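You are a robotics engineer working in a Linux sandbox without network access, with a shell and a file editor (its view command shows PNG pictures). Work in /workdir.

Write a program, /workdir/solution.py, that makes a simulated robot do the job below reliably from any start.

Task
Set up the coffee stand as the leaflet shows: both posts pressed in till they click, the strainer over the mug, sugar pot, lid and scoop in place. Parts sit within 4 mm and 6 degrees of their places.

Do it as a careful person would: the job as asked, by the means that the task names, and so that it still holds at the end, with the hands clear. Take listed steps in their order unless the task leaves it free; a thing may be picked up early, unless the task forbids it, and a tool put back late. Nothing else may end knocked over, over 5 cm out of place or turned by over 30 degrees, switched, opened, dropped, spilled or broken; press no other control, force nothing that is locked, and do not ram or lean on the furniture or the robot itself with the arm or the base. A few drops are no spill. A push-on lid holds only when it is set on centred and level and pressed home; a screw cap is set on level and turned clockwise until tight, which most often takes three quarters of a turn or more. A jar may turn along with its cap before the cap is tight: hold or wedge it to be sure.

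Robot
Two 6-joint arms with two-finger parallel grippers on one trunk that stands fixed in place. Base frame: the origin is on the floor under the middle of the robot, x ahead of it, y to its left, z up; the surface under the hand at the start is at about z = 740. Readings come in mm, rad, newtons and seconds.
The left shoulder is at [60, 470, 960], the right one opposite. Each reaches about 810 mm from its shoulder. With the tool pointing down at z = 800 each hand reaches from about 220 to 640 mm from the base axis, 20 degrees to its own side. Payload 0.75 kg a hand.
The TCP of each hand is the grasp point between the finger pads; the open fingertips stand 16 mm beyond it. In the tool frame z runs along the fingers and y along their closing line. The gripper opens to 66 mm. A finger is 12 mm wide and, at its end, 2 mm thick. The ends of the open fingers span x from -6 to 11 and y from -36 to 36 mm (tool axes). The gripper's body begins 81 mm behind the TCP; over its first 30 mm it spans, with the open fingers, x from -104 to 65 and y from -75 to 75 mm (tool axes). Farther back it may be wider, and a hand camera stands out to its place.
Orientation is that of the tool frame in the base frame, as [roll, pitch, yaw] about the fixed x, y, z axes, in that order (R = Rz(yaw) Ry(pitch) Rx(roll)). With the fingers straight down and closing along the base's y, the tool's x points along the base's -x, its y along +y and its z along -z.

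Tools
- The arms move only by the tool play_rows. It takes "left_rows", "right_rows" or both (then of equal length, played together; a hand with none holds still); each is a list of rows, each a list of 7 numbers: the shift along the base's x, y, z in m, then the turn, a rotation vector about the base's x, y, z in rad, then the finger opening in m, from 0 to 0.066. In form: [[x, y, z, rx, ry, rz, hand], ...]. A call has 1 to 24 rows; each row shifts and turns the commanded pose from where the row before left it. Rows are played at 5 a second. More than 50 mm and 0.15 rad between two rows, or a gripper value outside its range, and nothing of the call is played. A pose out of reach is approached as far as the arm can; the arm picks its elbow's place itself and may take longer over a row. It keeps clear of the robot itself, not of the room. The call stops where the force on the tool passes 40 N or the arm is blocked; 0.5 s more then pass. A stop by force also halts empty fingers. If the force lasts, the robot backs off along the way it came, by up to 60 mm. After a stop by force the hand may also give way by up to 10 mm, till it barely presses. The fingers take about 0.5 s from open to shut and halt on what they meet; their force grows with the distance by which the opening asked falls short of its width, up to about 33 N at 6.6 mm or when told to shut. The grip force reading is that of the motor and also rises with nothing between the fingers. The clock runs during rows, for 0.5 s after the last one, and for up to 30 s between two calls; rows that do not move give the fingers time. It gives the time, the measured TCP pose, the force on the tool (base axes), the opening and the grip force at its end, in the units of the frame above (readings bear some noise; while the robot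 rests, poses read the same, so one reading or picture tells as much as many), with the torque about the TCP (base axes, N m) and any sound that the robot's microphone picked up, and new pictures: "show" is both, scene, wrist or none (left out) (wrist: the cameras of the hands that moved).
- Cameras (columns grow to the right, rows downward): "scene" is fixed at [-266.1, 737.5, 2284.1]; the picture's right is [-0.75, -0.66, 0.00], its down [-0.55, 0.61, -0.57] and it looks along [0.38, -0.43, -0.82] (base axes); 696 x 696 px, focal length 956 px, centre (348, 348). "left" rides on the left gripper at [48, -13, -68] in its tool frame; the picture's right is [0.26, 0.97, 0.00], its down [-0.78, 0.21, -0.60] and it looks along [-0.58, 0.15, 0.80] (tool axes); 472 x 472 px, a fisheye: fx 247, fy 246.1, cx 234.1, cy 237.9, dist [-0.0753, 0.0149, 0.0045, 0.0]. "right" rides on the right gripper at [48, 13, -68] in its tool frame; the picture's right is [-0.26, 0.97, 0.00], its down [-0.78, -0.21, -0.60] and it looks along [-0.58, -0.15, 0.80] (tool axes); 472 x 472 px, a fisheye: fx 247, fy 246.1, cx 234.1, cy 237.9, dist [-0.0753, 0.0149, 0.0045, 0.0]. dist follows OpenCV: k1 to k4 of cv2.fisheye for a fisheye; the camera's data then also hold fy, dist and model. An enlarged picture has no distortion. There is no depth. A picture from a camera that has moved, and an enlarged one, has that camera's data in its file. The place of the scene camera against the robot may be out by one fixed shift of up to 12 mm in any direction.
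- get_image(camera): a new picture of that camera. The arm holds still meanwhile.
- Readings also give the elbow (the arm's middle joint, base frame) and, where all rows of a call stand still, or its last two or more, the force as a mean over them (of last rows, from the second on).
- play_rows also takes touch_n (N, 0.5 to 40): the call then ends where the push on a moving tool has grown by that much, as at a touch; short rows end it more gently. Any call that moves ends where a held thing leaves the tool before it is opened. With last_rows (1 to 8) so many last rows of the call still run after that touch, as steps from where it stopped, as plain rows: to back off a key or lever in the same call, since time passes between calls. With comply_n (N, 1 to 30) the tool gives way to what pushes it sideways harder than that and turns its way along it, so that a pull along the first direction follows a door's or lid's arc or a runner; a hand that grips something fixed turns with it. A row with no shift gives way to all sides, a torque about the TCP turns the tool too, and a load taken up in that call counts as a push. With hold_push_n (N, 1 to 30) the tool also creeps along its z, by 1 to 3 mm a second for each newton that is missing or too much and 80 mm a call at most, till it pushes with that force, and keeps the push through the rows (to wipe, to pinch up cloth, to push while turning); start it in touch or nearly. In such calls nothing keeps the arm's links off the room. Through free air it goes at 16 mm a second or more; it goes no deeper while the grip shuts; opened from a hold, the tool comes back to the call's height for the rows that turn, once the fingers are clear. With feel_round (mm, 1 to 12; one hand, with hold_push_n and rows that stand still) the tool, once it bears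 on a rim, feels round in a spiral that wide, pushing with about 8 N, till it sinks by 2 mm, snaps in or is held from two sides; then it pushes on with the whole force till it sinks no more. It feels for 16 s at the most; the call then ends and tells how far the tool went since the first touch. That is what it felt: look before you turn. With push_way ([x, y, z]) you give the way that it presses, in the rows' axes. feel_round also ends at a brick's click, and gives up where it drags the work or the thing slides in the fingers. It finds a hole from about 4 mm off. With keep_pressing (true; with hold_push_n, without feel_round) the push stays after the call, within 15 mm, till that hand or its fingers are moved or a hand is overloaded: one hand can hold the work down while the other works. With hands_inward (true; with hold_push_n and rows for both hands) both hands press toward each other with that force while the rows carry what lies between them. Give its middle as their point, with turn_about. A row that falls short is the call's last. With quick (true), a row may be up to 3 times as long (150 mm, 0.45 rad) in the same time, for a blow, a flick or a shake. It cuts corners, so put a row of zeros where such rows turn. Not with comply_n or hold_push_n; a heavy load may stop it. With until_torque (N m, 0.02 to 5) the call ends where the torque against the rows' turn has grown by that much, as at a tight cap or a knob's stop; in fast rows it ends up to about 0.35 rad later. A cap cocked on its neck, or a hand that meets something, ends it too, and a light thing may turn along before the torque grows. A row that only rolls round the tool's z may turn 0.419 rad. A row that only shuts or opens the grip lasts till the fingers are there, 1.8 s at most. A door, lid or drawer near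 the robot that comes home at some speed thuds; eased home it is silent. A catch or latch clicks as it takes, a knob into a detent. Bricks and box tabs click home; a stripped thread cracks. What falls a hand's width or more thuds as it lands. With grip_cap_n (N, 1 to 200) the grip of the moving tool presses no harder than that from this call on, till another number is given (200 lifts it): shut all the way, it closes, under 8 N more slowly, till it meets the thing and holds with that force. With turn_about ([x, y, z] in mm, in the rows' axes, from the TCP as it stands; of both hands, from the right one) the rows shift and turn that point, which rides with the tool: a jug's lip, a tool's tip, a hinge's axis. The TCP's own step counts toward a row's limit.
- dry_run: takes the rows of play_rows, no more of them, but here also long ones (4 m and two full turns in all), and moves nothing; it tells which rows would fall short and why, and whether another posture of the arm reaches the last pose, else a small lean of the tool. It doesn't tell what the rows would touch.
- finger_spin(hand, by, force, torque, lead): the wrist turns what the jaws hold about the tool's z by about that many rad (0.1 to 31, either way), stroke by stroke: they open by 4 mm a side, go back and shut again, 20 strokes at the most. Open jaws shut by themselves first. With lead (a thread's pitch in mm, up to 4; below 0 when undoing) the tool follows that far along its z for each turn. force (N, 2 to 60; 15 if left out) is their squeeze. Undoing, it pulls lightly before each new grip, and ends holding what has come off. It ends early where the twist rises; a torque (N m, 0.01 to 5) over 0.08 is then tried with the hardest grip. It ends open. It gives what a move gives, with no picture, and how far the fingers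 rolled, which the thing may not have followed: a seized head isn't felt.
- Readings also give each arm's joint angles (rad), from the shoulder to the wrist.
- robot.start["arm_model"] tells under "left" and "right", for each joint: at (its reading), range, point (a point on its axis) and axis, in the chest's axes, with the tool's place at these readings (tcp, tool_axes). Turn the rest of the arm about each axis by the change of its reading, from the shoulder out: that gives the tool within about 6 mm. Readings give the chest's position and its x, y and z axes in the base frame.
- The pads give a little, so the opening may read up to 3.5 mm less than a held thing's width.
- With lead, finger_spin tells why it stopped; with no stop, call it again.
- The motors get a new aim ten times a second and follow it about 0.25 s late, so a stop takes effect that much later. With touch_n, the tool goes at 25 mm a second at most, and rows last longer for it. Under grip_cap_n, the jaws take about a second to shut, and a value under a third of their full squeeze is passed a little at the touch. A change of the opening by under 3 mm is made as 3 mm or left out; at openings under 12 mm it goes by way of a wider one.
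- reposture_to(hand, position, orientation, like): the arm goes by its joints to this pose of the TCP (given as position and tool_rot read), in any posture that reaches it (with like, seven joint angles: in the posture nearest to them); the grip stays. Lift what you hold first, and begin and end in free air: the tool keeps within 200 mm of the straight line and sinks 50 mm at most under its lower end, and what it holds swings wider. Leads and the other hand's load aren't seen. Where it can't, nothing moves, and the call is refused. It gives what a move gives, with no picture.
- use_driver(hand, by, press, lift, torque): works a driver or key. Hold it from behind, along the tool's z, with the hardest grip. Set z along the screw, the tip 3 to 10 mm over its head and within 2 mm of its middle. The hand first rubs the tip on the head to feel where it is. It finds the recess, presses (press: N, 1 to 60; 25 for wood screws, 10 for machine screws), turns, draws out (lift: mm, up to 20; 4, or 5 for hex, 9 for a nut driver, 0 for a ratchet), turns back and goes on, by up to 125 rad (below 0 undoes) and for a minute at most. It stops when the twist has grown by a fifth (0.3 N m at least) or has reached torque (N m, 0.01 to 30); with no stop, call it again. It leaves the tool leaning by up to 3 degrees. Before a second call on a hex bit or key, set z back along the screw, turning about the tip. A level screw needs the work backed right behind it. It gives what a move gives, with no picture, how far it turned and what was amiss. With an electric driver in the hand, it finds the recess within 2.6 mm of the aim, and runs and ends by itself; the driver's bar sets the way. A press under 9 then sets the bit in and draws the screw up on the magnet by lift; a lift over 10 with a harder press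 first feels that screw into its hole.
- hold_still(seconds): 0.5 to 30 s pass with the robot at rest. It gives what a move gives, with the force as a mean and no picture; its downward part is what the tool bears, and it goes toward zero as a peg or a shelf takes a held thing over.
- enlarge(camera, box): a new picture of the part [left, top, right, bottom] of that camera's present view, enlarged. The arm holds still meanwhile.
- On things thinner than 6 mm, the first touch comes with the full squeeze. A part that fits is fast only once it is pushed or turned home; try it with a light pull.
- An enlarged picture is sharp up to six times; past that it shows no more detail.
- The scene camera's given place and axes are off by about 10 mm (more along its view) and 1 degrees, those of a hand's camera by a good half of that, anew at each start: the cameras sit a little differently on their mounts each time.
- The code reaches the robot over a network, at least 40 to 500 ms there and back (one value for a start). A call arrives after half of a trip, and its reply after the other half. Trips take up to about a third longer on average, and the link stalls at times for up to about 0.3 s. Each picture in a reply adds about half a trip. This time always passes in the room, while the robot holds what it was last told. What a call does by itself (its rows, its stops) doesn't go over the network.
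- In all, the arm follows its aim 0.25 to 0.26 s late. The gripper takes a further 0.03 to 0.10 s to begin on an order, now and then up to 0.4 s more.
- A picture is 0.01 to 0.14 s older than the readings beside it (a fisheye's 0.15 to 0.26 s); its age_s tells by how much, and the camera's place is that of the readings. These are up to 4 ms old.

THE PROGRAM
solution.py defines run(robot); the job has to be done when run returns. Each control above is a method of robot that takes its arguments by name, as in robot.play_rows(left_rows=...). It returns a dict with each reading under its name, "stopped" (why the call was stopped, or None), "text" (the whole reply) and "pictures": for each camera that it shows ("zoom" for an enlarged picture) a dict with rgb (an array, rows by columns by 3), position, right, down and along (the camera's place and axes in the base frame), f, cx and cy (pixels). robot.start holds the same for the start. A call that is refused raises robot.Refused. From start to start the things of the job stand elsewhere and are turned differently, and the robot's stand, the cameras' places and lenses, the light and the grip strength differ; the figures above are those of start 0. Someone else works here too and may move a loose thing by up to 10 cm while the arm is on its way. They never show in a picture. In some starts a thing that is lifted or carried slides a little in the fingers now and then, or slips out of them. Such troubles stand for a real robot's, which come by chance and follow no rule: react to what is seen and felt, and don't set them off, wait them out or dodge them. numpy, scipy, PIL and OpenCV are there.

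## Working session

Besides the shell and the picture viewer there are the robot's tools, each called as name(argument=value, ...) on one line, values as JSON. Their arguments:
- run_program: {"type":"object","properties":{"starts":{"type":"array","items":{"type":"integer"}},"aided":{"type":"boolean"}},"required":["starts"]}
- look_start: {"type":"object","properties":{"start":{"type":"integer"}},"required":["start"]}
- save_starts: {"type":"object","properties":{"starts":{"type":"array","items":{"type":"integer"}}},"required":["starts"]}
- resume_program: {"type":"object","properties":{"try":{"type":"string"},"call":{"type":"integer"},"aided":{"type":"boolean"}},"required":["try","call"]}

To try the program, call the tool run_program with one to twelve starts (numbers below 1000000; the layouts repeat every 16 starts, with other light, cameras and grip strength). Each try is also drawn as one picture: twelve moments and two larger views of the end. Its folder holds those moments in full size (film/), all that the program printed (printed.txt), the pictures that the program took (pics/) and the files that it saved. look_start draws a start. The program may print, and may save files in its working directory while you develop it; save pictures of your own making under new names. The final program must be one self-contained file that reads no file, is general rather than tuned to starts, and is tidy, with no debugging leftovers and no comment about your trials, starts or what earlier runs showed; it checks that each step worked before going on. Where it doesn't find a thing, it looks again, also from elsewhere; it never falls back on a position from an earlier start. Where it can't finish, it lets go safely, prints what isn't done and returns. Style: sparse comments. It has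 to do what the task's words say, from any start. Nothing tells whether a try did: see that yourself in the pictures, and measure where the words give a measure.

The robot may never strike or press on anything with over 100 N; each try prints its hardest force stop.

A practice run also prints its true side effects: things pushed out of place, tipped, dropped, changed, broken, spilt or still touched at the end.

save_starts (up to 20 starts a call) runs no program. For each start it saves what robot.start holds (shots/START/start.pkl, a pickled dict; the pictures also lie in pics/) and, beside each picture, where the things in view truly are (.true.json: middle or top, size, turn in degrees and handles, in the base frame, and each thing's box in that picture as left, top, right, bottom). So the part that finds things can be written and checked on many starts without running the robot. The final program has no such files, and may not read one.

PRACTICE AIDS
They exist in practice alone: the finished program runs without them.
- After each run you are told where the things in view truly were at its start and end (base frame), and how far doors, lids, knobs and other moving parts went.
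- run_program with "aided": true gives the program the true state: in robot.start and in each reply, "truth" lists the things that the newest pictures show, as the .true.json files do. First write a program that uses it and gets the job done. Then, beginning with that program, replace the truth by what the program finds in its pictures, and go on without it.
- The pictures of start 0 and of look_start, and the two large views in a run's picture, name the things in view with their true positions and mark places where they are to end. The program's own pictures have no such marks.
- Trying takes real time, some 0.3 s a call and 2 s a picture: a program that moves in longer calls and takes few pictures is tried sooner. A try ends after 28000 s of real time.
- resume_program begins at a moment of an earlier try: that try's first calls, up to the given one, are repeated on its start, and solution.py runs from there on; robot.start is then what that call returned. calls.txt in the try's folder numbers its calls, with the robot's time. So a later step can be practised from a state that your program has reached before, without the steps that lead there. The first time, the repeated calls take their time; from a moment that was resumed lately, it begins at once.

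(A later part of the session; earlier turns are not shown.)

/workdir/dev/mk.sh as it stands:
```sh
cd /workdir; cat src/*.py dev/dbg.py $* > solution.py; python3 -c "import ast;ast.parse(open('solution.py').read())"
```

```bash
cd /workdir; sh dev/mk.sh && wc -l solution.py && cat dev/lib.py dev/t_plan.py dev/log.py dev/t_why.py
```

```text
2033 solution.py
import sys,json,glob,pickle,time,os
for f in sorted(glob.glob('/workdir/src/[a-z]_*.py')): exec(compile(open(f).read(),f,'exec'))
sys.path.insert(0,'/workdir/dev')
from mont import mont
np.set_printoptions(suppress=True,linewidth=200,precision=2)
NAMES={'stand base':'base','coffee scoop':'scoop','enamel mug':'mug','sugar pot':'pot','sugar pot lid':'lid','ring yoke':'yoke','flannel strainer':'strainer','turned post':'post','strainer beaker':'beaker','yoke rest':'rest','peg block':'block'}
def note(*a): pass
def truths(s):
    th={}
    for f in glob.glob(f'/workdir/shots/{s%16}/pics/*.true.json'):
        for t in json.load(open(f))['things']: th[(t['name'],round(t['centre'][1]))]=t
    return list(th.values())
def compare(w,tr):
    o=[]
    for t in w.things:
        n=t.name.split('_')[0]
        if t.T is None: o.append(f'{t.name}:MISSING'); continue
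        c=[x for x in tr if NAMES.get(x['name'])==n]
        if not c: continue
        m=apply(t.pose,{'mug':(0,-10,28),'strainer':(0,-24,-24)}.get(n,t.kind.mid)); x=min(c,key=lambda x:norm(m-x['centre'])); e=m-x['centre']
        yaw=yaw_of(t.pose) if n!='scoop' else math.atan2(t.pose[1,0],t.pose[0,0])
        f=2 if n=='scoop' else t.kind.fold; ey=wrap((yaw-x['yaw']*DEG)*f)/f/DEG if f else 0
        o.append(f'{t.name[:6]} {norm(e[:2]):.1f}'+(f'z{e[2]:.0f}' if abs(e[2])>1.5 else '')+(f'@{ey:.0f}' if abs(ey)>1.5 else '')+('!!' if norm(e)>5 or abs(ey)>6 else ''))
    return ' '.join(o)
def draw(w,v,k=2,things=None):
    v.locate(); im=cv2.resize(v.raw[:,:,::-1],None,fx=k,fy=k,interpolation=cv2.INTER_CUBIC); op=round(v.opening,1)
    items=[(t.kind.shape,v.tool@t.T if t.holder else t.T,w.scenery(v,t)) for t in (things or w.known()) if not t.holder or t.holder is v.arm]+[(fingers(op,0,30),v.tool,[(fingers(op,30),v.tool)]+w.scenery(v)[1:])]
    for parts,T,oth in items:
        o=Outline(v,parts,T,oth)
        if len(o)<2: continue
        o.search(4); m,t=o.match(T,2)
        for u,mm,tt,ww in zip(o.uv,m,t,o.weight):
            cv2.circle(im,tuple(int(a) for a in (u*k-.5)*16),18,(0,255,0) if abs(mm)<1.5 and tt/ww>.25 else ((0,0,255) if ww>.9 else (0,200,255)),-1,cv2.LINE_AA,4)
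    return im
def mkarms(s=0):
    class R: start=pickle.load(open(f'/workdir/shots/{s%16}/start.pkl','rb'))
    return [Arm(R,h) for h in ('left','right')]
def mkview(arms,rec):
    side,tag,q,op,f,c,raw=rec; a=arms[side=='right']; a.q,a.opening=q,op; v=View(dict(f=f,cx=c[0],cy=c[1],rgb=raw),a); v.tag=tag; return v
def truth_world(s):
    arms=mkarms(s); w=World(arms); tr={}
    for t in truths(s): tr.setdefault(NAMES.get(t['name']),[]).append(t)
    def P(t,z=740): return flat_pose(*t['centre'][:2],z,t['yaw']*DEG)
    def at(th,T,mid,c): w.put(th,shifted(T,(np.array(c)-apply(T,mid))*[1,1,0]))
    for n in ('base','pot','lid','rest'):
        if n in tr: w.put(getattr(w,n),P(tr[n][0]))
    t=tr['mug'][0]; at(w.mug,P(t),(0,-10,28),t['centre'])
    t=tr['strainer'][0]; at(w.strainer,P(t,820),(0,-24,-24),t['centre']); w.put(w.beaker,flat_pose(*w.strainer.T[:2,3],740))
    t=tr['yoke'][0]; w.put(w.yoke,P(t,t['centre'][2]-6))
    t=tr['scoop'][0]; at(w.scoop,P(t,0)@SCOOP.rests[0],SCOOP.mid,t['centre'])
    a,b=sorted(tr['post'],key=lambda t:t['centre'][1]); w.put(w.post_a,P(a,748)); w.put(w.post_b,P(b,748))
    d=np.subtract(b['centre'],a['centre']); w.put(w.block,flat_pose(*a['centre'][:2],740,math.atan2(d[1],d[0])))
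    w.put(w.leaflet,flat_pose(875,60,740))
    return w
def survey_file(s): return pickle.load(open(f'/workdir/runs/00{8+(s>7)}_start{s}/views.pkl','rb'))
def seen_world(s):
    w=World(mkarms(s)); T=survey_file(s)[1]
    for t in w.things: w.put(t,T[t.name])
    if w.scoop.T[2,1]<0: w.scoop.T=w.scoop.T@pose(rot_z(PI))
    w.post_a.depth=w.post_b.depth=14; w.strainer.depth=60
    return w
def topview(w,k=.55,extra=()):
    im=np.full((int(640*k),int(1150*k),3),235,np.uint8); f=lambda P:np.c_[(600-P[:,1])*k,(830-P[:,0])*k].astype(int)
    for a in w.arms:
        for r in (590,690): cv2.circle(im,tuple(f(a.shoulder[None])[0].tolist()),int(r*k),(200,200,200),1)
    col=dict(base=(60,100,170),leaflet=(150,150,150),block=(90,190,210),beaker=(120,120,120),rest=(90,190,210),mug=(170,60,20),pot=(0,0,200),lid=(0,0,120),scoop=(0,150,0),post_a=(0,0,0),post_b=(0,0,0),yoke=(30,70,140),strainer=(160,0,160))
    for t in w.known():
        P=t.cloud
        if t.name=='base': P=P[(P[:,2]<760)|(np.abs(t.kind.cloud[:,1]+56)<1)]; P=P[P[:,2]>745]
        for u in f(P): cv2.circle(im,tuple(u.tolist()),0,col[t.name])
    for P in extra:
        for u in f(P): cv2.circle(im,tuple(u.tolist()),1,(255,0,0))
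    return im
def dbg(run): return pickle.load(open(glob.glob(f'/workdir/runs/*{run}')[-1]+'/dbg.pkl','rb'))
def aims(run):
    S=dbg(run); arms=dict(zip(('left','right'),mkarms())); C={}; out=[]; last={}; bias={}
    for i,(n,k,r,p) in enumerate(S['replies']):
        if n=='reposture_to': C[k['hand']]=pose(Rotation.from_euler('xyz',k['orientation']).as_matrix(),k['position']); arms[k['hand']].note(r); last[k['hand']]=(arms[k['hand']].inverse(C[k['hand']]),arms[k['hand']].q)
        if n!='play_rows': continue
        for side,a in arms.items():
            if side+'_rows' in k and C.get(side) is not None:
                for row in k[side+'_rows']: C[side]=nudged(C[side],np.r_[np.array(row[:3])*1000,row[3:6]])
                a.note(r)
                if r['stopped']: C[side]=a.read
                elif 'hold_push_n' in k: C[side]=None; continue
                nxt=S['replies'][i+1] if i+1<len(S['replies']) else [0]; cam=nxt[0]=='enlarge' and nxt[1]['camera']==side
                if cam: bias[side]=between(a.read,camera_of(nxt[3]['zoom'])@inv(CAMERAS[side]))
                a.q=a.inverse(nudged(a.read,bias.get(side,np.zeros(6))))
                aim=a.inverse(C[side]); out.append(dict(i=i+1,side=side,aim=aim,q=a.q,aim0=last[side][0],q0=last[side][1],rows=len(k[side+'_rows']),stopped=r['stopped'],cam=cam,force=a.force,t=r['clock'],arm=a)); last[side]=(aim,a.q)
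    return out
def snap(run,call,name=None,k=0):
    run=glob.glob(f'/workdir/runs/*{run}')[-1]; S=_cache.setdefault(run,None) or _cache.__setitem__(run,pickle.load(open(run+'/dbg.pkl','rb'))) or _cache[run]
    s=[s for s in S['snaps'] if s[0]==call and name in (None,s[1])][k]; call,name,side,q,op,f,c,st,fit,r=s
    arms=mkarms(); w=World(arms); w.P=st['P'].astype(float)
    for a,x in zip(arms,st['arms']): a.offsets,a.camera,a.white,a.q,a.opening,a.grip=x
    for t in w.things:
        t.T,t.rest,h,sup,t.seat,t.depth=st['things'][t.name]; t.holder=h and arms[h=='right']; t.support=sup and getattr(w,sup)
        if h: t.holder.held=t
    a=arms[side=='right']; keep=a.q,a.opening; a.q,a.opening=q,op
    v=View(dict(f=f,cx=c[0],cy=c[1],rgb=cv2.imread(sorted(glob.glob(f'{run}/pics/*_zoom.png'),key=lambda f:int(f.split('/')[-1].split('_')[0]))[sum(x[0]=='enlarge' for x in S['replies'][:call])-1])[:,:,::-1].copy()),a); a.q,a.opening=keep
    t=getattr(w,name); t.fitT=fit
    return w,v,t
_cache={}

def show(items,cols=3,size=600,fit=True):
    ims=[];labs=[]
    for it in items:
        w,v,t=snap(*it)
        if fit: t.T=inv(v.tool)@t.fitT if t.holder else t.fitT
        ims.append(draw(w,v,2,[t])); labs.append(' '.join(map(str,it)))
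    mont(ims,'/tmp/a.png',cols,size,labs)
def loose(w,v,t,T=None,shape=None,sig=(4,4,4,.1,.1,.1),n=6):
    v.locate(); T=t.fitT if T is None else T; S=np.diag(np.square(sig)); oth=w.scenery(v,t); rng=np.random.default_rng(0)
    return max((refine(v,shape or t.kind.shape,shifted(T,rng.normal(size=3)*1.5*(k>0)),T,S,oth,(20,12,7,4)) for k in range(n)),key=lambda f:f.quality)
exec(open('/workdir/dev/lib.py').read())
def random_world(s):
    rng=np.random.default_rng(s); w=World(mkarms(0)); U=rng.uniform; dy=U(-50,170) if rng.random()<.6 else U(-50,30)
    def drop(t,x,y,yaw,rest=None,far=735,gap=12):
        for _ in range(3000):
            T=flat_pose(U(*x),U(*y)+dy,0,U(*yaw)*DEG)@(t.kind.rests[0] if rest is None else rest); T=shifted(T,(T[:3,3]-apply(T,t.kind.mid))*[1,1,0]*(t is w.scoop)); P=apply(T,t.kind.cloud)
            if min(norm(apply(T,t.kind.mid)[:2]-a.shoulder[:2]) for a in w.arms)<far and P[:,0].min()>215 and all(cKDTree(o.cloud[:,:2]).query(P[:,:2])[0].min()>gap for o in w.known()): return w.put(t,T)
        raise Exception
    drop(w.leaflet,(870,920),(-30,30),(-8,8),far=2000); drop(w.block,(550,660),(250,330),(74,110)); drop(w.rest,(420,480),(250,310),(85,95))
    drop(w.strainer,(515,670),(-260,-160),(-55,20),pose(p=(0,0,820)),far=680); w.put(w.beaker,flat_pose(*w.strainer.T[:2,3],740)); w.strainer.depth=60
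    drop(w.base,(330,600),(-40,80),(0,360),far=680)
    for t in (w.mug,w.pot,w.lid): drop(t,(290,705),(-470,90),(0,360))
    drop(w.scoop,(400,735),(-110,380),(0,360)); T=w.rest.T; w.rest.T=None
    drop(w.yoke,(300,450) if rng.random()<.85 else (300,650),(0,300),(0,360)); w.rest.T=T
    if cKDTree(w.rest.cloud[:,:2]).query(w.yoke.cloud[:,:2])[0].min()<2: w.yoke.T[2,3]+=12
    for p,x in ((w.post_a,0),(w.post_b,60)): w.put(p,w.block.T@flat_pose(x,0,8),support=w.block); p.depth=14
    return w
def known_world(s):
    w=seen_world(s)
    for t in w.things:
        if t.name in('base','mug','pot','lid','scoop','block'): t.rest=t.kind.rests[0]; t.level()
    for p in (w.post_a,w.post_b): w.put(p,p.T,support=w.block)
    return w
class Dry(Job):
    def __init__(s,w): s.world,s.arms,s.txt,s.total=w,w.arms,'',0
    def pick(s,t,leg):
        w=s.world; A,B=leg.pick,leg.drop
        if not s.txt.split('|')[-1].count(t.name[:4]+t.name[5:6]*(t.kind is POST)+':'): s.txt+=f" {t.name[:4]+t.name[5:6]*(t.kind is POST)}:{leg.cost:.1f}"; s.total+=leg.cost
        s.txt+=f' {leg.arm.side[0].upper()}{math.acos(-A[2,2])/DEG:.0f}'+(f'>{math.acos(-B[2,2])/DEG:.0f}' if abs(A[2,2]-B[2,2])>.02 else '')+'*'*(leg.grip.cost>1.4)+'!'*(leg.gap<2.5)+(leg.spot.support.name[:2] if leg.spot.support and leg.spot is not s.goal else '' if leg.spot.support else 't')
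        w.put(t,leg.spot.T,support=leg.spot.support); t.depth=leg.spot.depth; t.fast=leg.spot.clicks
    def press_again(s,p,g,sh):
        if not find_route(s.world,p,[g],[],(),pin_grips()): raise Stuck('no press')
        p.fast=True; s.txt+=' P'
    def bring(s,t,g,*a,**k): s.goal=g; return Job.bring(s,t,g,*a,**k)
def dry(s):
    w=known_world(s) if s<16 else random_world(s); j=Dry(w); t=time.time()
    if hasattr(j,'look_ahead'): j.look_ahead(); j.txt+=' |'
    for th,g in j.steps():
        try: j.bring(th,g)
        except Stuck as e: j.txt+=f' FAIL-{th.name}'; w.put(th,g.T,support=g.support)
        j.txt+=' |'
    print(s,f'{time.time()-t:.0f}s {j.total:.0f}',j.txt,flush=True)
if __name__=='__main__':
  for s in eval(sys.argv[1]): dry(s)
import sys,re,glob
run=glob.glob(f'/workdir/runs/*{sys.argv[1]}')[-1]; t0=float(sys.argv[2]) if len(sys.argv)>2 else 0; t1=float(sys.argv[3]) if len(sys.argv)>3 else 1e9; lvl=int(sys.argv[4]) if len(sys.argv)>4 else 1
first=None
for l in open(run+'/log.txt'):
    try: t=float(l.split()[0])
    except: print(l[:200].rstrip()); continue
    if not t0<=t<=t1: continue
    l=re.sub(r'\s+',' ',l).replace('[ ','[').replace(' ]',']').replace('-0. ','0 ').replace('. ',' ').replace('.]',']').replace(' [0.0s]','')
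    if ' see ' in l:
        if lvl==0 or ' None q0.00' in l: continue
        m=re.search(r' d\[(.*?)\]\[(.*?)\]',l); d=[abs(float(x)) for x in m[1].split()]; a=[abs(float(x)) for x in m[2].split()]
        if lvl==1 and ('#26 ' in l or ' None ' in l or (' True ' in l and max(d)<1.5 and max(a[:2])<1.5)): continue
    if lvl<2 and (' settle ' in l or '#26 ' in l): continue
    print(l[:190])
exec(open('/workdir/dev/t_plan.py').read().split("if __name__")[0])
def can(w,th,T,lift=24):
    room=Room(w,th); grips=grips_of(th.kind); tools=(T@symmetries(th.kind))[None,:,None]@np.array([g.G for g in grips]); cost=grip_costs(w,room,[Spot(T,None,th.depth)],tools,grips); best=-99
    for a,n,s,k in sorted(zip(*np.nonzero(np.isfinite(cost))),key=lambda i:cost[i])[:300]:
        A=tools[n,s,k]; g=grips[k]; arm=w.arms[a]
        best=max(best,min(room.hand_gap(arm,q,g.opening) for q in arm.solve(np.array([A,shifted(A,-A[:3,2]*g.standoff/2),shifted(A,-A[:3,2]*g.standoff),shifted(A,lift*Z)]))))
        if best>8: break
    return round(best)
ims=[]
for l in open('/tmp/plans'):
    s=int(l.split()[0])
    for n in [x[5:] for x in l.split() if x.startswith('FAIL-')]:
        w=known_world(s) if s<16 else random_world(s); th=getattr(w,n); j=Dry(w); first=can(w,th,th.T)
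        for t,g in j.steps():
            if t is th: break
            w.put(t,g.T,support=g.support)
        o=f'{s} {n} d{min(norm(th.middle[:2]-a.shoulder[:2]) for a in w.arms):.0f} start{first} pick{can(w,th,th.T)} goal{can(w,th,g.T)} d{min(norm(g.T[:2,3]-a.shoulder[:2]) for a in w.arms):.0f} '
        if can(w,th,th.T)<0:
          for grp in (['mug'],['pot','lid'],['lid'],['scoop'],['post_a'],['post_b'],['post_a','post_b'],['strainer'],['strainer','beaker'],['base'],['leaflet'],['block','post_a','post_b'],[t.name for t in w.things]):
            ts=[getattr(w,x) for x in grp if x!=n]; keep=[t.T for t in ts]
            for t in ts: t.T=None
            c=can(w,th,th.T)
            if c>-1: o+=f" -{'+'.join(grp) if len(grp)<5 else 'all'}:{c}"
            for t,T in zip(ts,keep): t.T=T
        print(o); im=topview(w,.3,[th.cloud]); cv2.putText(im,f'{s} {n}',(5,20),0,.6,(0,0,0),1); ims.append(cv2.copyMakeBorder(im,1,1,1,1,0))
while len(ims)%5: ims.append(ims[0]*0)
cv2.imwrite('/tmp/a.png',np.vstack([np.hstack(ims[i:i+5]) for i in range(0,len(ims),5)]))
```

run_program(starts=[1,2,3,4], aided=true)

```text
start 1: the program ran to its end; ended at 507 s after 300 calls; force stops 0; side effects: none; picture: runs/013_start1/film.png
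truly, at the start (base frame, mm): stand base middle [398.0, 32.0, 752.0], turned -6.0 degrees; coffee scoop middle [662.0, 350.0, 746.0], turned 35.0 degrees; enamel mug middle [428.0, -101.0, 768.0], turned -122.0 degrees; sugar pot middle [479.0, -387.0, 763.0], turned 140.0 degrees; sugar pot lid middle [624.0, 67.0, 753.0], turned -119.0 degrees; ring yoke middle [315.0, 281.0, 746.0], turned 144.0 degrees; flannel strainer middle [566.0, -243.0, 796.0], turned -23.0 degrees; turned post middle [547.0, 436.0, 827.0], turned -87.0 degrees; turned post middle [550.0, 376.0, 827.0], turned -87.0 degrees; yoke rest middle [465.0, 300.0, 746.0], turned -90.0 degrees; peg block middle [550.0, 376.0, 751.0], turned -87.0 degrees; strainer beaker middle [576.0, -221.0, 780.0], turned -93.0 degrees
truly, at the end (base frame, mm): stand base middle [398.0, 32.0, 752.0], turned -6.0 degrees; coffee scoop middle [486.0, 59.0, 800.0], turned -5.0 degrees; enamel mug middle [363.0, 24.0, 786.0], turned -6.0 degrees; sugar pot middle [477.0, 5.0, 781.0], turned -81.0 degrees; sugar pot lid middle [477.0, 4.0, 811.0], turned -88.0 degrees; ring yoke middle [364.0, 36.0, 900.0], turned -6.0 degrees; flannel strainer middle [362.0, 13.0, 883.0], turned -7.0 degrees; turned post middle [421.0, 29.0, 829.0], turned -126.0 degrees; turned post middle [306.0, 41.0, 829.0], turned 134.0 degrees
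112 mug; 163 pot; 209 lid; 290 scoop; 348 post_b; 396 post_a; 436 yoke; 501 strainer;

start 2: the program ran to its end; ended at 694 s after 389 calls; force stops 0; side effects: none; picture: runs/013_start2/film.png
truly, at the start (base frame, mm): stand base middle [437.0, 61.0, 752.0], turned -129.0 degrees; coffee scoop middle [633.0, 115.0, 746.0], turned 163.0 degrees; enamel mug middle [316.0, -125.0, 768.0], turned -176.0 degrees; sugar pot middle [522.0, -422.0, 763.0], turned -21.0 degrees; sugar pot lid middle [402.0, -279.0, 753.0], turned 9.0 degrees; ring yoke middle [403.0, 276.0, 754.0], turned 163.0 degrees; flannel strainer middle [520.0, -166.0, 796.0], turned -54.0 degrees; turned post middle [627.0, 340.0, 827.0], turned -91.0 degrees; turned post middle [626.0, 280.0, 827.0], turned -91.0 degrees; strainer beaker middle [539.0, -152.0, 780.0], turned -124.0 degrees
truly, at the end (base frame, mm): stand base middle [437.0, 61.0, 752.0], turned -129.0 degrees; coffee scoop middle [411.0, -28.0, 800.0], turned -130.0 degrees; enamel mug middle [452.0, 94.0, 786.0], turned -130.0 degrees; sugar pot middle [372.0, 10.0, 781.0], turned 154.0 degrees; sugar pot lid middle [372.0, 10.0, 811.0], turned 178.0 degrees; ring yoke middle [460.0, 88.0, 900.0], turned -129.0 degrees; flannel strainer middle [444.0, 103.0, 883.0], turned -130.0 degrees; turned post middle [423.0, 43.0, 829.0], turned -130.0 degrees; turned post middle [496.0, 133.0, 829.0], turned -110.0 degrees
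121 mug; 171 pot; 222 lid; 448 scoop; 504 post_a; 552 post_b; 609 yoke; 688 strainer;

start 3: the program ran to its end; ended at 589 s after 302 calls; force stops 0; side effects: none; picture: runs/013_start3/film.png
truly, at the start (base frame, mm): stand base middle [425.0, 26.0, 752.0], turned -152.0 degrees; coffee scoop middle [667.0, 259.0, 746.0], turned 172.0 degrees; enamel mug middle [383.0, -183.0, 768.0], turned -49.0 degrees; sugar pot middle [452.0, -297.0, 763.0], turned 39.0 degrees; sugar pot lid middle [701.0, -218.0, 753.0], turned -15.0 degrees; ring yoke middle [409.0, 256.0, 753.0], turned -69.0 degrees; flannel strainer middle [571.0, -234.0, 796.0], turned -5.0 degrees; turned post middle [586.0, 371.0, 827.0], turned -107.0 degrees; turned post middle [569.0, 314.0, 827.0], turned -107.0 degrees; strainer beaker middle [574.0, -210.0, 780.0], turned -75.0 degrees; letter a tile middle [450.0, 1140.0, 749.0], turned -74.0 degrees; letter d tile middle [535.0, 1140.0, 749.0], turned 164.0 degrees
truly, at the end (base frame, mm): stand base middle [424.0, 27.0, 752.0], turned -152.0 degrees; coffee scoop middle [367.0, -44.0, 800.0], turned -152.0 degrees; enamel mug middle [451.0, 54.0, 786.0], turned -152.0 degrees; sugar pot middle [346.0, 5.0, 781.0], turned -67.0 degrees; sugar pot lid middle [701.0, -218.0, 753.0], turned -15.0 degrees; ring yoke middle [455.0, 43.0, 900.0], turned -151.0 degrees; flannel strainer middle [445.0, 65.0, 883.0], turned -153.0 degrees; turned post middle [404.0, 16.0, 829.0], turned -162.0 degrees; turned post middle [506.0, 71.0, 829.0], turned -132.0 degrees
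120 mug; 172 pot; 172 no way to bring the lid to its place; 293 scoop; 362 post_b; 412 post_a; 463 yoke; 582 strainer;

start 4: the program ran to its end; ended at 644 s after 351 calls; force stops 0; side effects: none; picture: runs/013_start4/film.png
truly, at the start (base frame, mm): stand base middle [506.0, 64.0, 752.0], turned -175.0 degrees; coffee scoop middle [431.0, -111.0, 746.0], turned 26.0 degrees; enamel mug middle [645.0, -148.0, 768.0], turned -49.0 degrees; sugar pot middle [587.0, -466.0, 763.0], turned 61.0 degrees; sugar pot lid middle [324.0, -172.0, 753.0], turned 45.0 degrees; ring yoke middle [300.0, 238.0, 746.0], turned 107.0 degrees; flannel strainer middle [520.0, -195.0, 796.0], turned -1.0 degrees; turned post middle [588.0, 322.0, 827.0], turned -77.0 degrees; turned post middle [602.0, 263.0, 827.0], turned -77.0 degrees; yoke rest middle [465.0, 300.0, 746.0], turned -90.0 degrees; peg block middle [602.0, 263.0, 751.0], turned -77.0 degrees; strainer beaker middle [521.0, -171.0, 780.0], turned -71.0 degrees
truly, at the end (base frame, mm): stand base middle [506.0, 64.0, 752.0], turned -175.0 degrees; coffee scoop middle [425.0, 21.0, 800.0], turned -175.0 degrees; enamel mug middle [540.0, 78.0, 786.0], turned -175.0 degrees; sugar pot middle [426.0, 75.0, 781.0], turned -147.0 degrees; sugar pot lid middle [427.0, 76.0, 811.0], turned 136.0 degrees; ring yoke middle [541.0, 67.0, 900.0], turned 5.0 degrees; flannel strainer middle [539.0, 88.0, 883.0], turned -174.0 degrees; turned post middle [599.0, 72.0, 829.0], turned -14.0 degrees; turned post middle [483.0, 62.0, 829.0], turned -105.0 degrees
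163 mug; 220 pot; 265 lid; 358 scoop; 416 post_a; 461 post_b; 508 yoke; 638 strainer;
```

```bash
cd /workdir && cp -r src src_v4 && cp solution.py dev/sol_013.py; for s in 1 2 3 4; do echo == $s; grep -E "SETBACK|STOP|PLAN|entry|press|seen " runs/013_start$s/log.txt | cut -c1-150 | sed 's/  */ /g'; done
```

```text
== 1
 41.1 #26 PLAN mug right cost0.1 w55.5 gc0.0 lean10>10 to base[362.8 32.5 757.9] [2.1s]
 88.2 #40 PLAN mug right cost0.1 w55.5 gc0.0 lean10>10 to base[362.5 32.3 757.8] [0.0s]
 105.0 #50 entry -3.9 [-0.2 -0.7] [-3.5 -5.4 0.8]
 107.2 #53 seen [ 0.3 -0.5 0.3 0.2 0.4 -0.2]
 112.2 #56 PLAN pot right cost0.3 w49 gc0.0 lean20>20 to base[474.6 1.4 758.2] [0.1s]
 138.0 #71 PLAN pot right cost0.1 w49 gc0.0 lean20>20 to base[474.6 1.4 758.2] [0.0s]
 155.8 #82 entry -3.5 [0.8 1.5] [-8. -8.6 0.4]
 158.6 #85 seen [ 0.3 1.4 -0.3 -0.1 0.1 139.2]
 163.4 #88 PLAN lid left cost1.2 w15.8 gc0.0 lean35>35 to pot[475. 3. 797.4] [0.1s]
 189.7 #103 PLAN lid left cost0.4 w15.8 gc0.0 lean34>35 to pot[474.9 3.1 797.4] [0.1s]
 202.1 #112 entry -4.6 [ 0.7 -1.4] [-5.1 8.8 1.4]
 204.3 #115 seen [ 0.9 -2.1 1.3 0.2 -0. -99.4]
 208.8 #118 PLAN scoop left cost5.2 w12 gc0.7 lean16>16 to None[319. 375. 746.] [3.1s]
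 228.0 #129 PLAN scoop left cost4.3 w12 gc0.0 lean17>17 to None[319. 375. 746.] [1.6s]
 248.9 #139 PLAN scoop left cost1.2 w12 gc0.0 lean35>55 to base[485.2 55.1 748.1] [0.0s]
 264.8 #150 PLAN scoop left cost0.9 w12 gc0.0 lean36>54 to base[485. 55.3 748.1] [0.0s]
 282.5 #160 entry -5.6 [ 0.1 -0.3] [-5. 3. 2.2]
 285.5 #163 seen [-0.6 -0. 0.4 0.1 0.4 0.2]
 290.5 #166 PLAN post_b left cost0.1 w17.2 gc0.0 lean10>10 to base[419.4 25.9 750.2] [0.2s]
 311.0 #178 PLAN post_b left cost0.0 w17.2 gc0.0 lean10>10 to base[419.2 25.9 750.1] [0.1s]
 328.6 #189 entry -0.5 [ 1.3 -1.2] [-1.5 2.8 2.5]
 337.1 #195 entry -5.5 [0.1 0.1] [-6.5 8.2 -0.5]
 340.9 #197 press 11 -0.1 [ 2.7 -3.4 17. ] None True
 341.9 #199 seen [ 0.9 -0.4 -0.3 -0.9 -0.4 59.5]
 347.6 #202 PLAN post_a left cost0.0 w17.2 gc0.0 lean0>0 to base[303.5 38.5 750.3] [0.1s]
 368.6 #214 PLAN post_a left cost0.0 w17.2 gc0.0 lean1>0 to base[303.5 38.3 750.2] [0.1s]
 385.5 #224 entry -5.5 [0.5 0.3] [-4.1 6.4 0.2]
 389.2 #226 press 11 0.5 [ 2.1 -4.7 18.9] None True
 390.2 #228 seen [ 0.2 0.1 0.6 0.1 -0.2 -39.9]
 395.9 #231 PLAN yoke left cost0.1 w32 gc0.1 lean10>10 to base[360.8 32.5 894.6] [0.3s]
 411.9 #242 PLAN yoke left cost0.0 w32 gc0.0 lean11>11 to base[360.9 32.6 894.6] [0.0s]
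 427.9 #252 entry -4.6 [-0.2 -0.6] [-3.3 7.2 -1.4]
 430.9 #255 seen [ 0. -0.5 -0.2 -0.3 0.2 -179.1]
 435.6 #258 PLAN strainer right cost0.1 w11.4 gc0.0 lean10>10 to yoke[359.7 32.9 905.9] [0.8s]
 463.6 #273 PLAN strainer right cost0.0 w11.4 gc0.0 lean9>10 to yoke[360.5 33.1 906.4] [0.0s]
 482.4 #285 entry -1.5 [0.2 1.3] [-0.8 -1.9 1.5]
 490.9 #291 entry -4.7 [0.6 0.6] [-3.2 -4.4 0.5]
 495.1 #293 pressed -3.6 [1. 1.8 6.1]
 496.1 #295 seen [ 2.9 -3.8 -3.2 -5. -1.3 -3.4]
== 2
 41.2 #26 PLAN mug left cost0.9 w55.5 gc0.2 lean28>28 to base[460.5 82.4 758. ] [1.9s]
 87.7 #39 PLAN mug left cost0.3 w55.5 gc0.0 lean28>28 to base[460.3 82.4 758. ] [0.0s]
 103.5 #49 entry -2.2 [ 0. -1.] [-2.2 2.4 1.2]
 112.2 #55 entry -4.1 [ 0.4 -1.2] [-4.5 4.8 0.9]
 115.1 #58 seen [ 1.1 -1. 0.6 0.3 -0.3 -0.3]
 120.6 #61 PLAN pot right cost0.1 w49 gc0.0 lean10>10 to base[373.9 5.8 757.5] [0.1s]
 144.3 #75 PLAN pot right cost0.0 w49 gc0.0 lean10>10 to base[374. 5.9 757.5] [0.1s]
 163.0 #85 entry -4.2 [ 0.4 -0.4] [-5.7 -9. 0. ]
 165.8 #88 seen [ -0.6 -1.3 0.1 -0.7 0.4 -59.7]
 171.0 #91 PLAN lid right cost0.1 w15.8 gc0.0 lean10>10 to pot[372.6 3.2 797.8] [0.2s]
 197.8 #107 PLAN lid right cost0.0 w15.8 gc0.0 lean11>10 to pot[372.2 3.1 797.8] [0.0s]
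 215.2 #117 entry -4.8 [0. 1.] [-5.2 -9.3 -0. ]
 218.0 #120 seen [-0.4 0.8 0.4 -0.2 0.2 0. ]
 222.5 #123 PLAN scoop left cost13.7 w12 gc3.7 lean33>33 to None[ 268.1 -130. 746. ] [6.2s]
 259.8 #140 PLAN scoop left cost8.3 w12 gc0.0 lean33>34 to None[ 268.1 -130. 746. ] [1.9s]
 276.4 #148 PLAN scoop right cost4.4 w30 gc2.5 lean35>58 to base[410.6 -34.5 747.9] [1.9s]
 296.4 #157 STOP play_rows stopped in row 3 (right hand): the force on the tool changed by as much as was asked; the commanded pose now lies on the ro
 297.7 #158 SETBACK the right arm cannot reach that far
 297.7 #158 PLAN scoop right cost5.2 w12 gc0.0 lean41>49 to base[410.5 -34.4 747.9] [3.0s]
 332.5 #176 PLAN scoop right cost4.4 w12 gc0.0 lean42>49 to base[410.7 -34.3 747.9] [1.8s]
 364.2 #191 entry -4.1 [-0.4 0.5] [-4.5 -5.6 2.3]
 367.9 #194 seen [ 0.8 0.2 0. -0.1 -0.1 -0.8]
 373.0 #197 PLAN scoop right cost0.6 w30 gc0.3 lean10>10 to base[410.6 -34. 747.8] [0.0s]
 411.9 #218 PLAN scoop right cost0.3 w30 gc0.0 lean10>11 to base[410.9 -33.5 748.2] [0.0s]
 427.5 #228 entry -0.3 [3. 1.1] [-9.7 -9.9 1.4]
 439.3 #236 entry -5.5 [-0.1 0.6] [-9.7 -9.8 -0.9]
 442.6 #239 seen [ 0.8 -0.4 -0.4 -0.3 -0.2 -0.1]
 447.6 #242 PLAN post_a left cost0.2 w17.2 gc0.0 lean20>20 to base[423.4 37. 749.9] [0.3s]
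 476.3 #257 PLAN post_a left cost0.1 w17.2 gc0.0 lean21>20 to base[423.3 37.1 749.9] [0.0s]
 493.6 #267 entry -4.5 [ 0.4 -0.6] [-3.2 4. 1.6]
 497.5 #269 press 11 0.3 [ 2.4 -3.4 14.3] None True
 498.5 #271 seen [ 0.4 -0.3 0.5 -0.5 1. 178.9]
 504.4 #274 PLAN post_b left cost0.2 w17.2 gc0.0 lean20>20 to base[498.3 125.8 749.8] [0.0s]
 528.5 #289 PLAN post_b left cost0.1 w17.2 gc0.0 lean21>20 to base[498.3 125.9 749.8] [0.0s]
 541.5 #298 entry -5.2 [ 0.3 -0.5] [-5.9 5.1 -0.3]
 545.4 #300 press 11 1.0 [ 3.6 -2.3 17.9] None True
 546.5 #302 seen [ 0.2 0. 0.1 0.3 -0.2 -159.3]
 552.2 #305 PLAN yoke left cost0.2 w11.5 gc0.2 lean4>10 to base[461.9 82.1 894. ] [0.3s]
 575.0 #320 PLAN yoke left cost0.0 w11.5 gc0.0 lean5>10 to base[461.8 82.4 894. ] [0.0s]
 589.7 #329 entry -1.4 [ 1.3 -0.4] [-7.3 5.4 1.6]
 601.3 #337 entry -6.1 [-0.8 0.5] [-1.5 0.8 1. ]
 604.4 #340 seen [ 0.2 0.1 -0.2 -0.5 0.6 178.8]
 609.0 #343 PLAN strainer right cost2.5 w11.4 gc1.1 lean45>45 to yoke[461.5 83.2 906. ] [0.5s]
 649.7 #364 PLAN strainer right cost0.8 w11.4 gc0.0 lean45>45 to yoke[461.6 82.9 905.3] [0.0s]
 676.8 #380 entry -3.6 [0.8 0.5] [-3. -6.1 0.4]
 681.1 #382 pressed 0.8 [1.7 2.4 9.9]
 682.1 #384 seen [ 1.2 1. 2.9 -0.9 -1.8 0.4]
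== 3
 45.8 #26 PLAN mug right cost1.0 w55.5 gc0.4 lean28>28 to base[456.3 43.3 757.9] [1.9s]
 94.5 #38 PLAN mug right cost0.2 w55.5 gc0.0 lean27>28 to base[456. 43. 757.8] [0.0s]
 110.8 #47 entry -2.9 [-0.3 0.9] [-3.4 -4.3 1.8]
 114.0 #50 seen [ 0.7 1.1 1. 0.1 -0. 0.2]
 119.7 #53 PLAN pot right cost0.0 w49 gc0.0 lean0>0 to base[346.7 5.8 757.8] [0.1s]
 141.9 #65 PLAN pot right cost0.0 w49 gc0.0 lean0>0 to base[346.7 5.9 757.8] [0.1s]
 163.7 #75 entry -6.6 [ 0.2 -0.3] [-5. -8.6 0.6]
 166.2 #78 seen [ 0.6 0.3 -0.5 -0.2 -0. 49.8]
 171.8 #81 PLAN lid none [0.4s]
 171.8 #81 PLAN scoop left cost8.8 w12 gc1.5 lean24>24 to None[295. 171.9 746. ] [4.5s]
 209.9 #98 PLAN scoop left cost6.4 w12 gc0.0 lean24>23 to None[295. 171.9 746. ] [1.8s]
 232.0 #107 PLAN scoop right cost3.4 w12 gc0.2 lean20>70 to base[367.1 -44.6 747.9] [1.7s]
 263.4 #123 PLAN scoop right cost1.5 w12 gc0.0 lean20>70 to base[366.9 -45. 748.4] [0.0s]
 284.2 #133 entry -4.8 [ 0.2 -0.3] [-5.5 -3.7 3.7]
 287.7 #136 seen [ 0.9 -0.1 0.5 -0.3 0.1 0.1]
 293.4 #139 PLAN post_b left cost0.2 w17.2 gc0.0 lean20>20 to base[507.4 70.7 750. ] [0.3s]
 323.4 #154 PLAN post_b left cost0.1 w17.2 gc0.0 lean20>20 to base[507.2 70.8 750. ] [0.0s]
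 339.9 #164 entry -0.5 [ 1.4 -1.2] [-9.5 7.6 2.3]
 350.9 #171 entry -5.7 [-0.3 0.4] [-8. 6.7 -0.4]
 355.1 #173 press 11 1.5 [ 5.5 -5.5 16.1] None True
 356.2 #175 seen [ -0.8 0.8 1.3 -0.1 0.4 -159.5]
 362.3 #178 PLAN post_a left cost0.1 w17.2 gc0.0 lean10>10 to base[405.9 16.5 750. ] [0.1s]
 383.8 #190 PLAN post_a left cost0.0 w17.2 gc0.0 lean10>9 to base[405.8 16.4 750. ] [0.0s]
 400.3 #199 entry -5.1 [ 1.2 -0.2] [-8.3 10.2 -0.7]
 404.4 #201 press 11 0.2 [ 2.1 -3.5 14.8] None True
 405.6 #203 seen [ 0.6 -0.5 -0.2 -1.2 0.9 169. ]
 411.9 #206 PLAN yoke left cost0.5 w11.5 gc0.2 lean12>10 to base[456.5 44.2 894.8] [0.4s]
 435.5 #220 PLAN yoke left cost0.3 w11.5 gc0.0 lean12>10 to base[456.3 44.9 894.8] [0.0s]
 454.1 #230 entry -3.9 [0.2 0.6] [ 2. -2.2 2.5]
 457.7 #233 seen [ -1. -0.2 0.6 0.4 -0.4 -179. ]
 463.0 #236 PLAN strainer right cost5.6 w11.4 gc0.0 lean10>10 to beaker[ 574.3 -208.4 820. ] [1.6s]
 492.7 #249 PLAN strainer right cost5.6 w11.4 gc0.0 lean10>10 to beaker[ 574.3 -209. 820. ] [0.2s]
 514.6 #261 entry -2.7 [0.3 0.3] [-6.7 -4. 0.8]
 519.2 #263 pressed -0.4 [0.1 0.5 7.9]
 520.4 #265 seen [-1.4 -0.2 5. 0.8 -4.8 -0.4]
 525.6 #268 PLAN strainer right cost2.5 w11.4 gc1.1 lean46>46 to yoke[454.9 44.9 906.5] [0.0s]
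 551.4 #282 PLAN strainer right cost1.1 w11.4 gc0.0 lean46>46 to yoke[455. 44.8 905.8] [0.0s]
 573.1 #294 entry -3.7 [0.1 0.1] [-4.3 -7.8 0.1]
 576.9 #297 seen [ 1.4 0.8 2.5 0.2 -0.2 -0.2]
== 4
 43.5 #26 PLAN mug right cost6.5 w3 gc2.0 lean35>35 to None[352.9 -84.6 740. ] [2.2s]
 92.5 #39 PLAN mug right cost3.9 w3 gc0.0 lean36>35 to None[352.9 -84.6 740. ] [0.3s]
 109.3 #47 PLAN mug left cost0.5 w55.5 gc0.0 lean28>28 to base[540.2 71.2 757.7] [0.0s]
 140.2 #63 PLAN mug left cost0.3 w55.5 gc0.0 lean28>28 to base[539.9 72.3 757.5] [0.0s]
 155.0 #72 entry -3.6 [-0.5 0.4] [-8.2 5. 1.7]
 157.4 #75 seen [ 0. 0.9 0.7 -0.3 -0.2 0. ]
 162.8 #78 PLAN pot right cost0.5 w49 gc0.0 lean28>28 to base[424.2 78.3 757.6] [0.1s]
 193.1 #95 PLAN pot right cost0.3 w49 gc0.0 lean28>28 to base[424. 78.2 757.6] [0.1s]
 210.7 #105 entry -4.1 [0.2 0.4] [ -7.5 -11. 0.9]
 213.7 #108 seen [ 1.4 0.7 0.4 -0.3 -0.6 -49.9]
 219.5 #111 PLAN lid right cost0.5 w15.8 gc0.0 lean28>28 to pot[425.6 79.7 797.3] [0.1s]
 242.0 #124 PLAN lid right cost0.3 w15.8 gc0.0 lean28>28 to pot[425.6 79.8 797.3] [0.0s]
 257.2 #133 entry -3.1 [-0.3 -0.3] [ -7.3 -10.3 0.4]
 260.1 #136 seen [ -0.5 -0.9 1.5 -0.6 0.2 -39.8]
 265.3 #139 PLAN scoop right cost4.2 w12 gc0.0 lean0>0 to None[250. 21. 746.] [3.9s]
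 290.0 #151 PLAN scoop right cost4.2 w12 gc0.0 lean1>1 to None[250. 21. 746.] [1.5s]
 306.7 #160 PLAN scoop right cost1.2 w12 gc0.0 lean41>49 to base[423.5 24.8 747.8] [0.0s]
 328.6 #172 PLAN scoop right cost0.8 w12 gc0.0 lean41>49 to base[423.5 24.8 747.8] [0.0s]
 348.9 #182 entry -4.7 [ 0.4 -0.2] [-5.4 -5. 2.8]
 352.3 #185 seen [ 0.5 -0.6 0.2 -0.6 0.4 -0.1]
 357.8 #188 PLAN post_a left cost0.7 w17.2 gc0.0 lean35>35 to base[597.9 76.8 750.3] [0.3s]
 385.8 #202 PLAN post_a left cost0.4 w17.2 gc0.0 lean35>35 to base[598. 77.4 749.8] [0.1s]
 404.9 #212 entry -5.7 [-0.5 -0. ] [-9. 7.3 0.1]
 408.8 #214 press 11 0.7 [ 6.2 -3.6 14.6] None True
 409.9 #216 seen [ -0. 0. 0.6 -0.2 -0.1 -20.1]
 415.9 #219 PLAN post_b left cost0.2 w17.2 gc0.0 lean20>20 to base[482.8 66.2 750.1] [0.1s]
 435.3 #231 PLAN post_b left cost0.1 w17.2 gc0.0 lean20>19 to base[482.7 66.1 750.1] [0.0s]
 449.8 #240 entry -3.0 [ 1.5 -0.8] [-3.7 3.5 1.1]
 453.9 #242 press 11 0.7 [ 2.2 -2.5 17. ] None True
 455.0 #244 seen [ -0.6 0.7 1.1 -0.2 0.6 -108.8]
 461.1 #247 PLAN yoke left cost0.4 w32 gc0.1 lean20>20 to base[541.7 72.4 894.4] [0.4s]
 481.7 #260 PLAN yoke left cost0.3 w32 gc0.0 lean21>21 to base[541.5 72.7 894.4] [0.0s]
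 499.8 #270 entry -5.2 [-0.3 0.7] [ 1.7 -2.3 2.3]
 503.0 #273 seen [ -0.4 0.6 -0.5 0.2 -0.2 178.7]
 507.8 #276 PLAN strainer right cost5.4 w11.4 gc0.0 lean0>0 to beaker[ 523.8 -165.5 820. ] [0.5s]
 537.0 #291 PLAN strainer right cost5.3 w11.4 gc0.0 lean1>1 to beaker[ 522.1 -166.2 820. ] [0.1s]
 561.2 #304 entry -5.3 [-0.9 0.2] [-0.4 0.2 1.7]
 564.7 #307 seen [-0.8 0.4 0. -0. 0.1 0.1]
 569.9 #310 PLAN strainer left cost2.3 w11.4 gc0.0 lean46>46 to yoke[539.3 73.9 906. ] [0.0s]
 599.4 #325 PLAN strainer left cost0.6 w11.4 gc0.0 lean46>46 to yoke[539.1 73.9 905.9] [0.0s]
 618.2 #336 entry -2.1 [1.3 0.1] [-4.3 1.6 1. ]
 629.4 #343 entry -4.0 [ 0.3 -1.3] [-4.6 2.2 0.7]
 632.9 #346 seen [-0. -0.8 0.8 -0.1 0.4 0.4]
```

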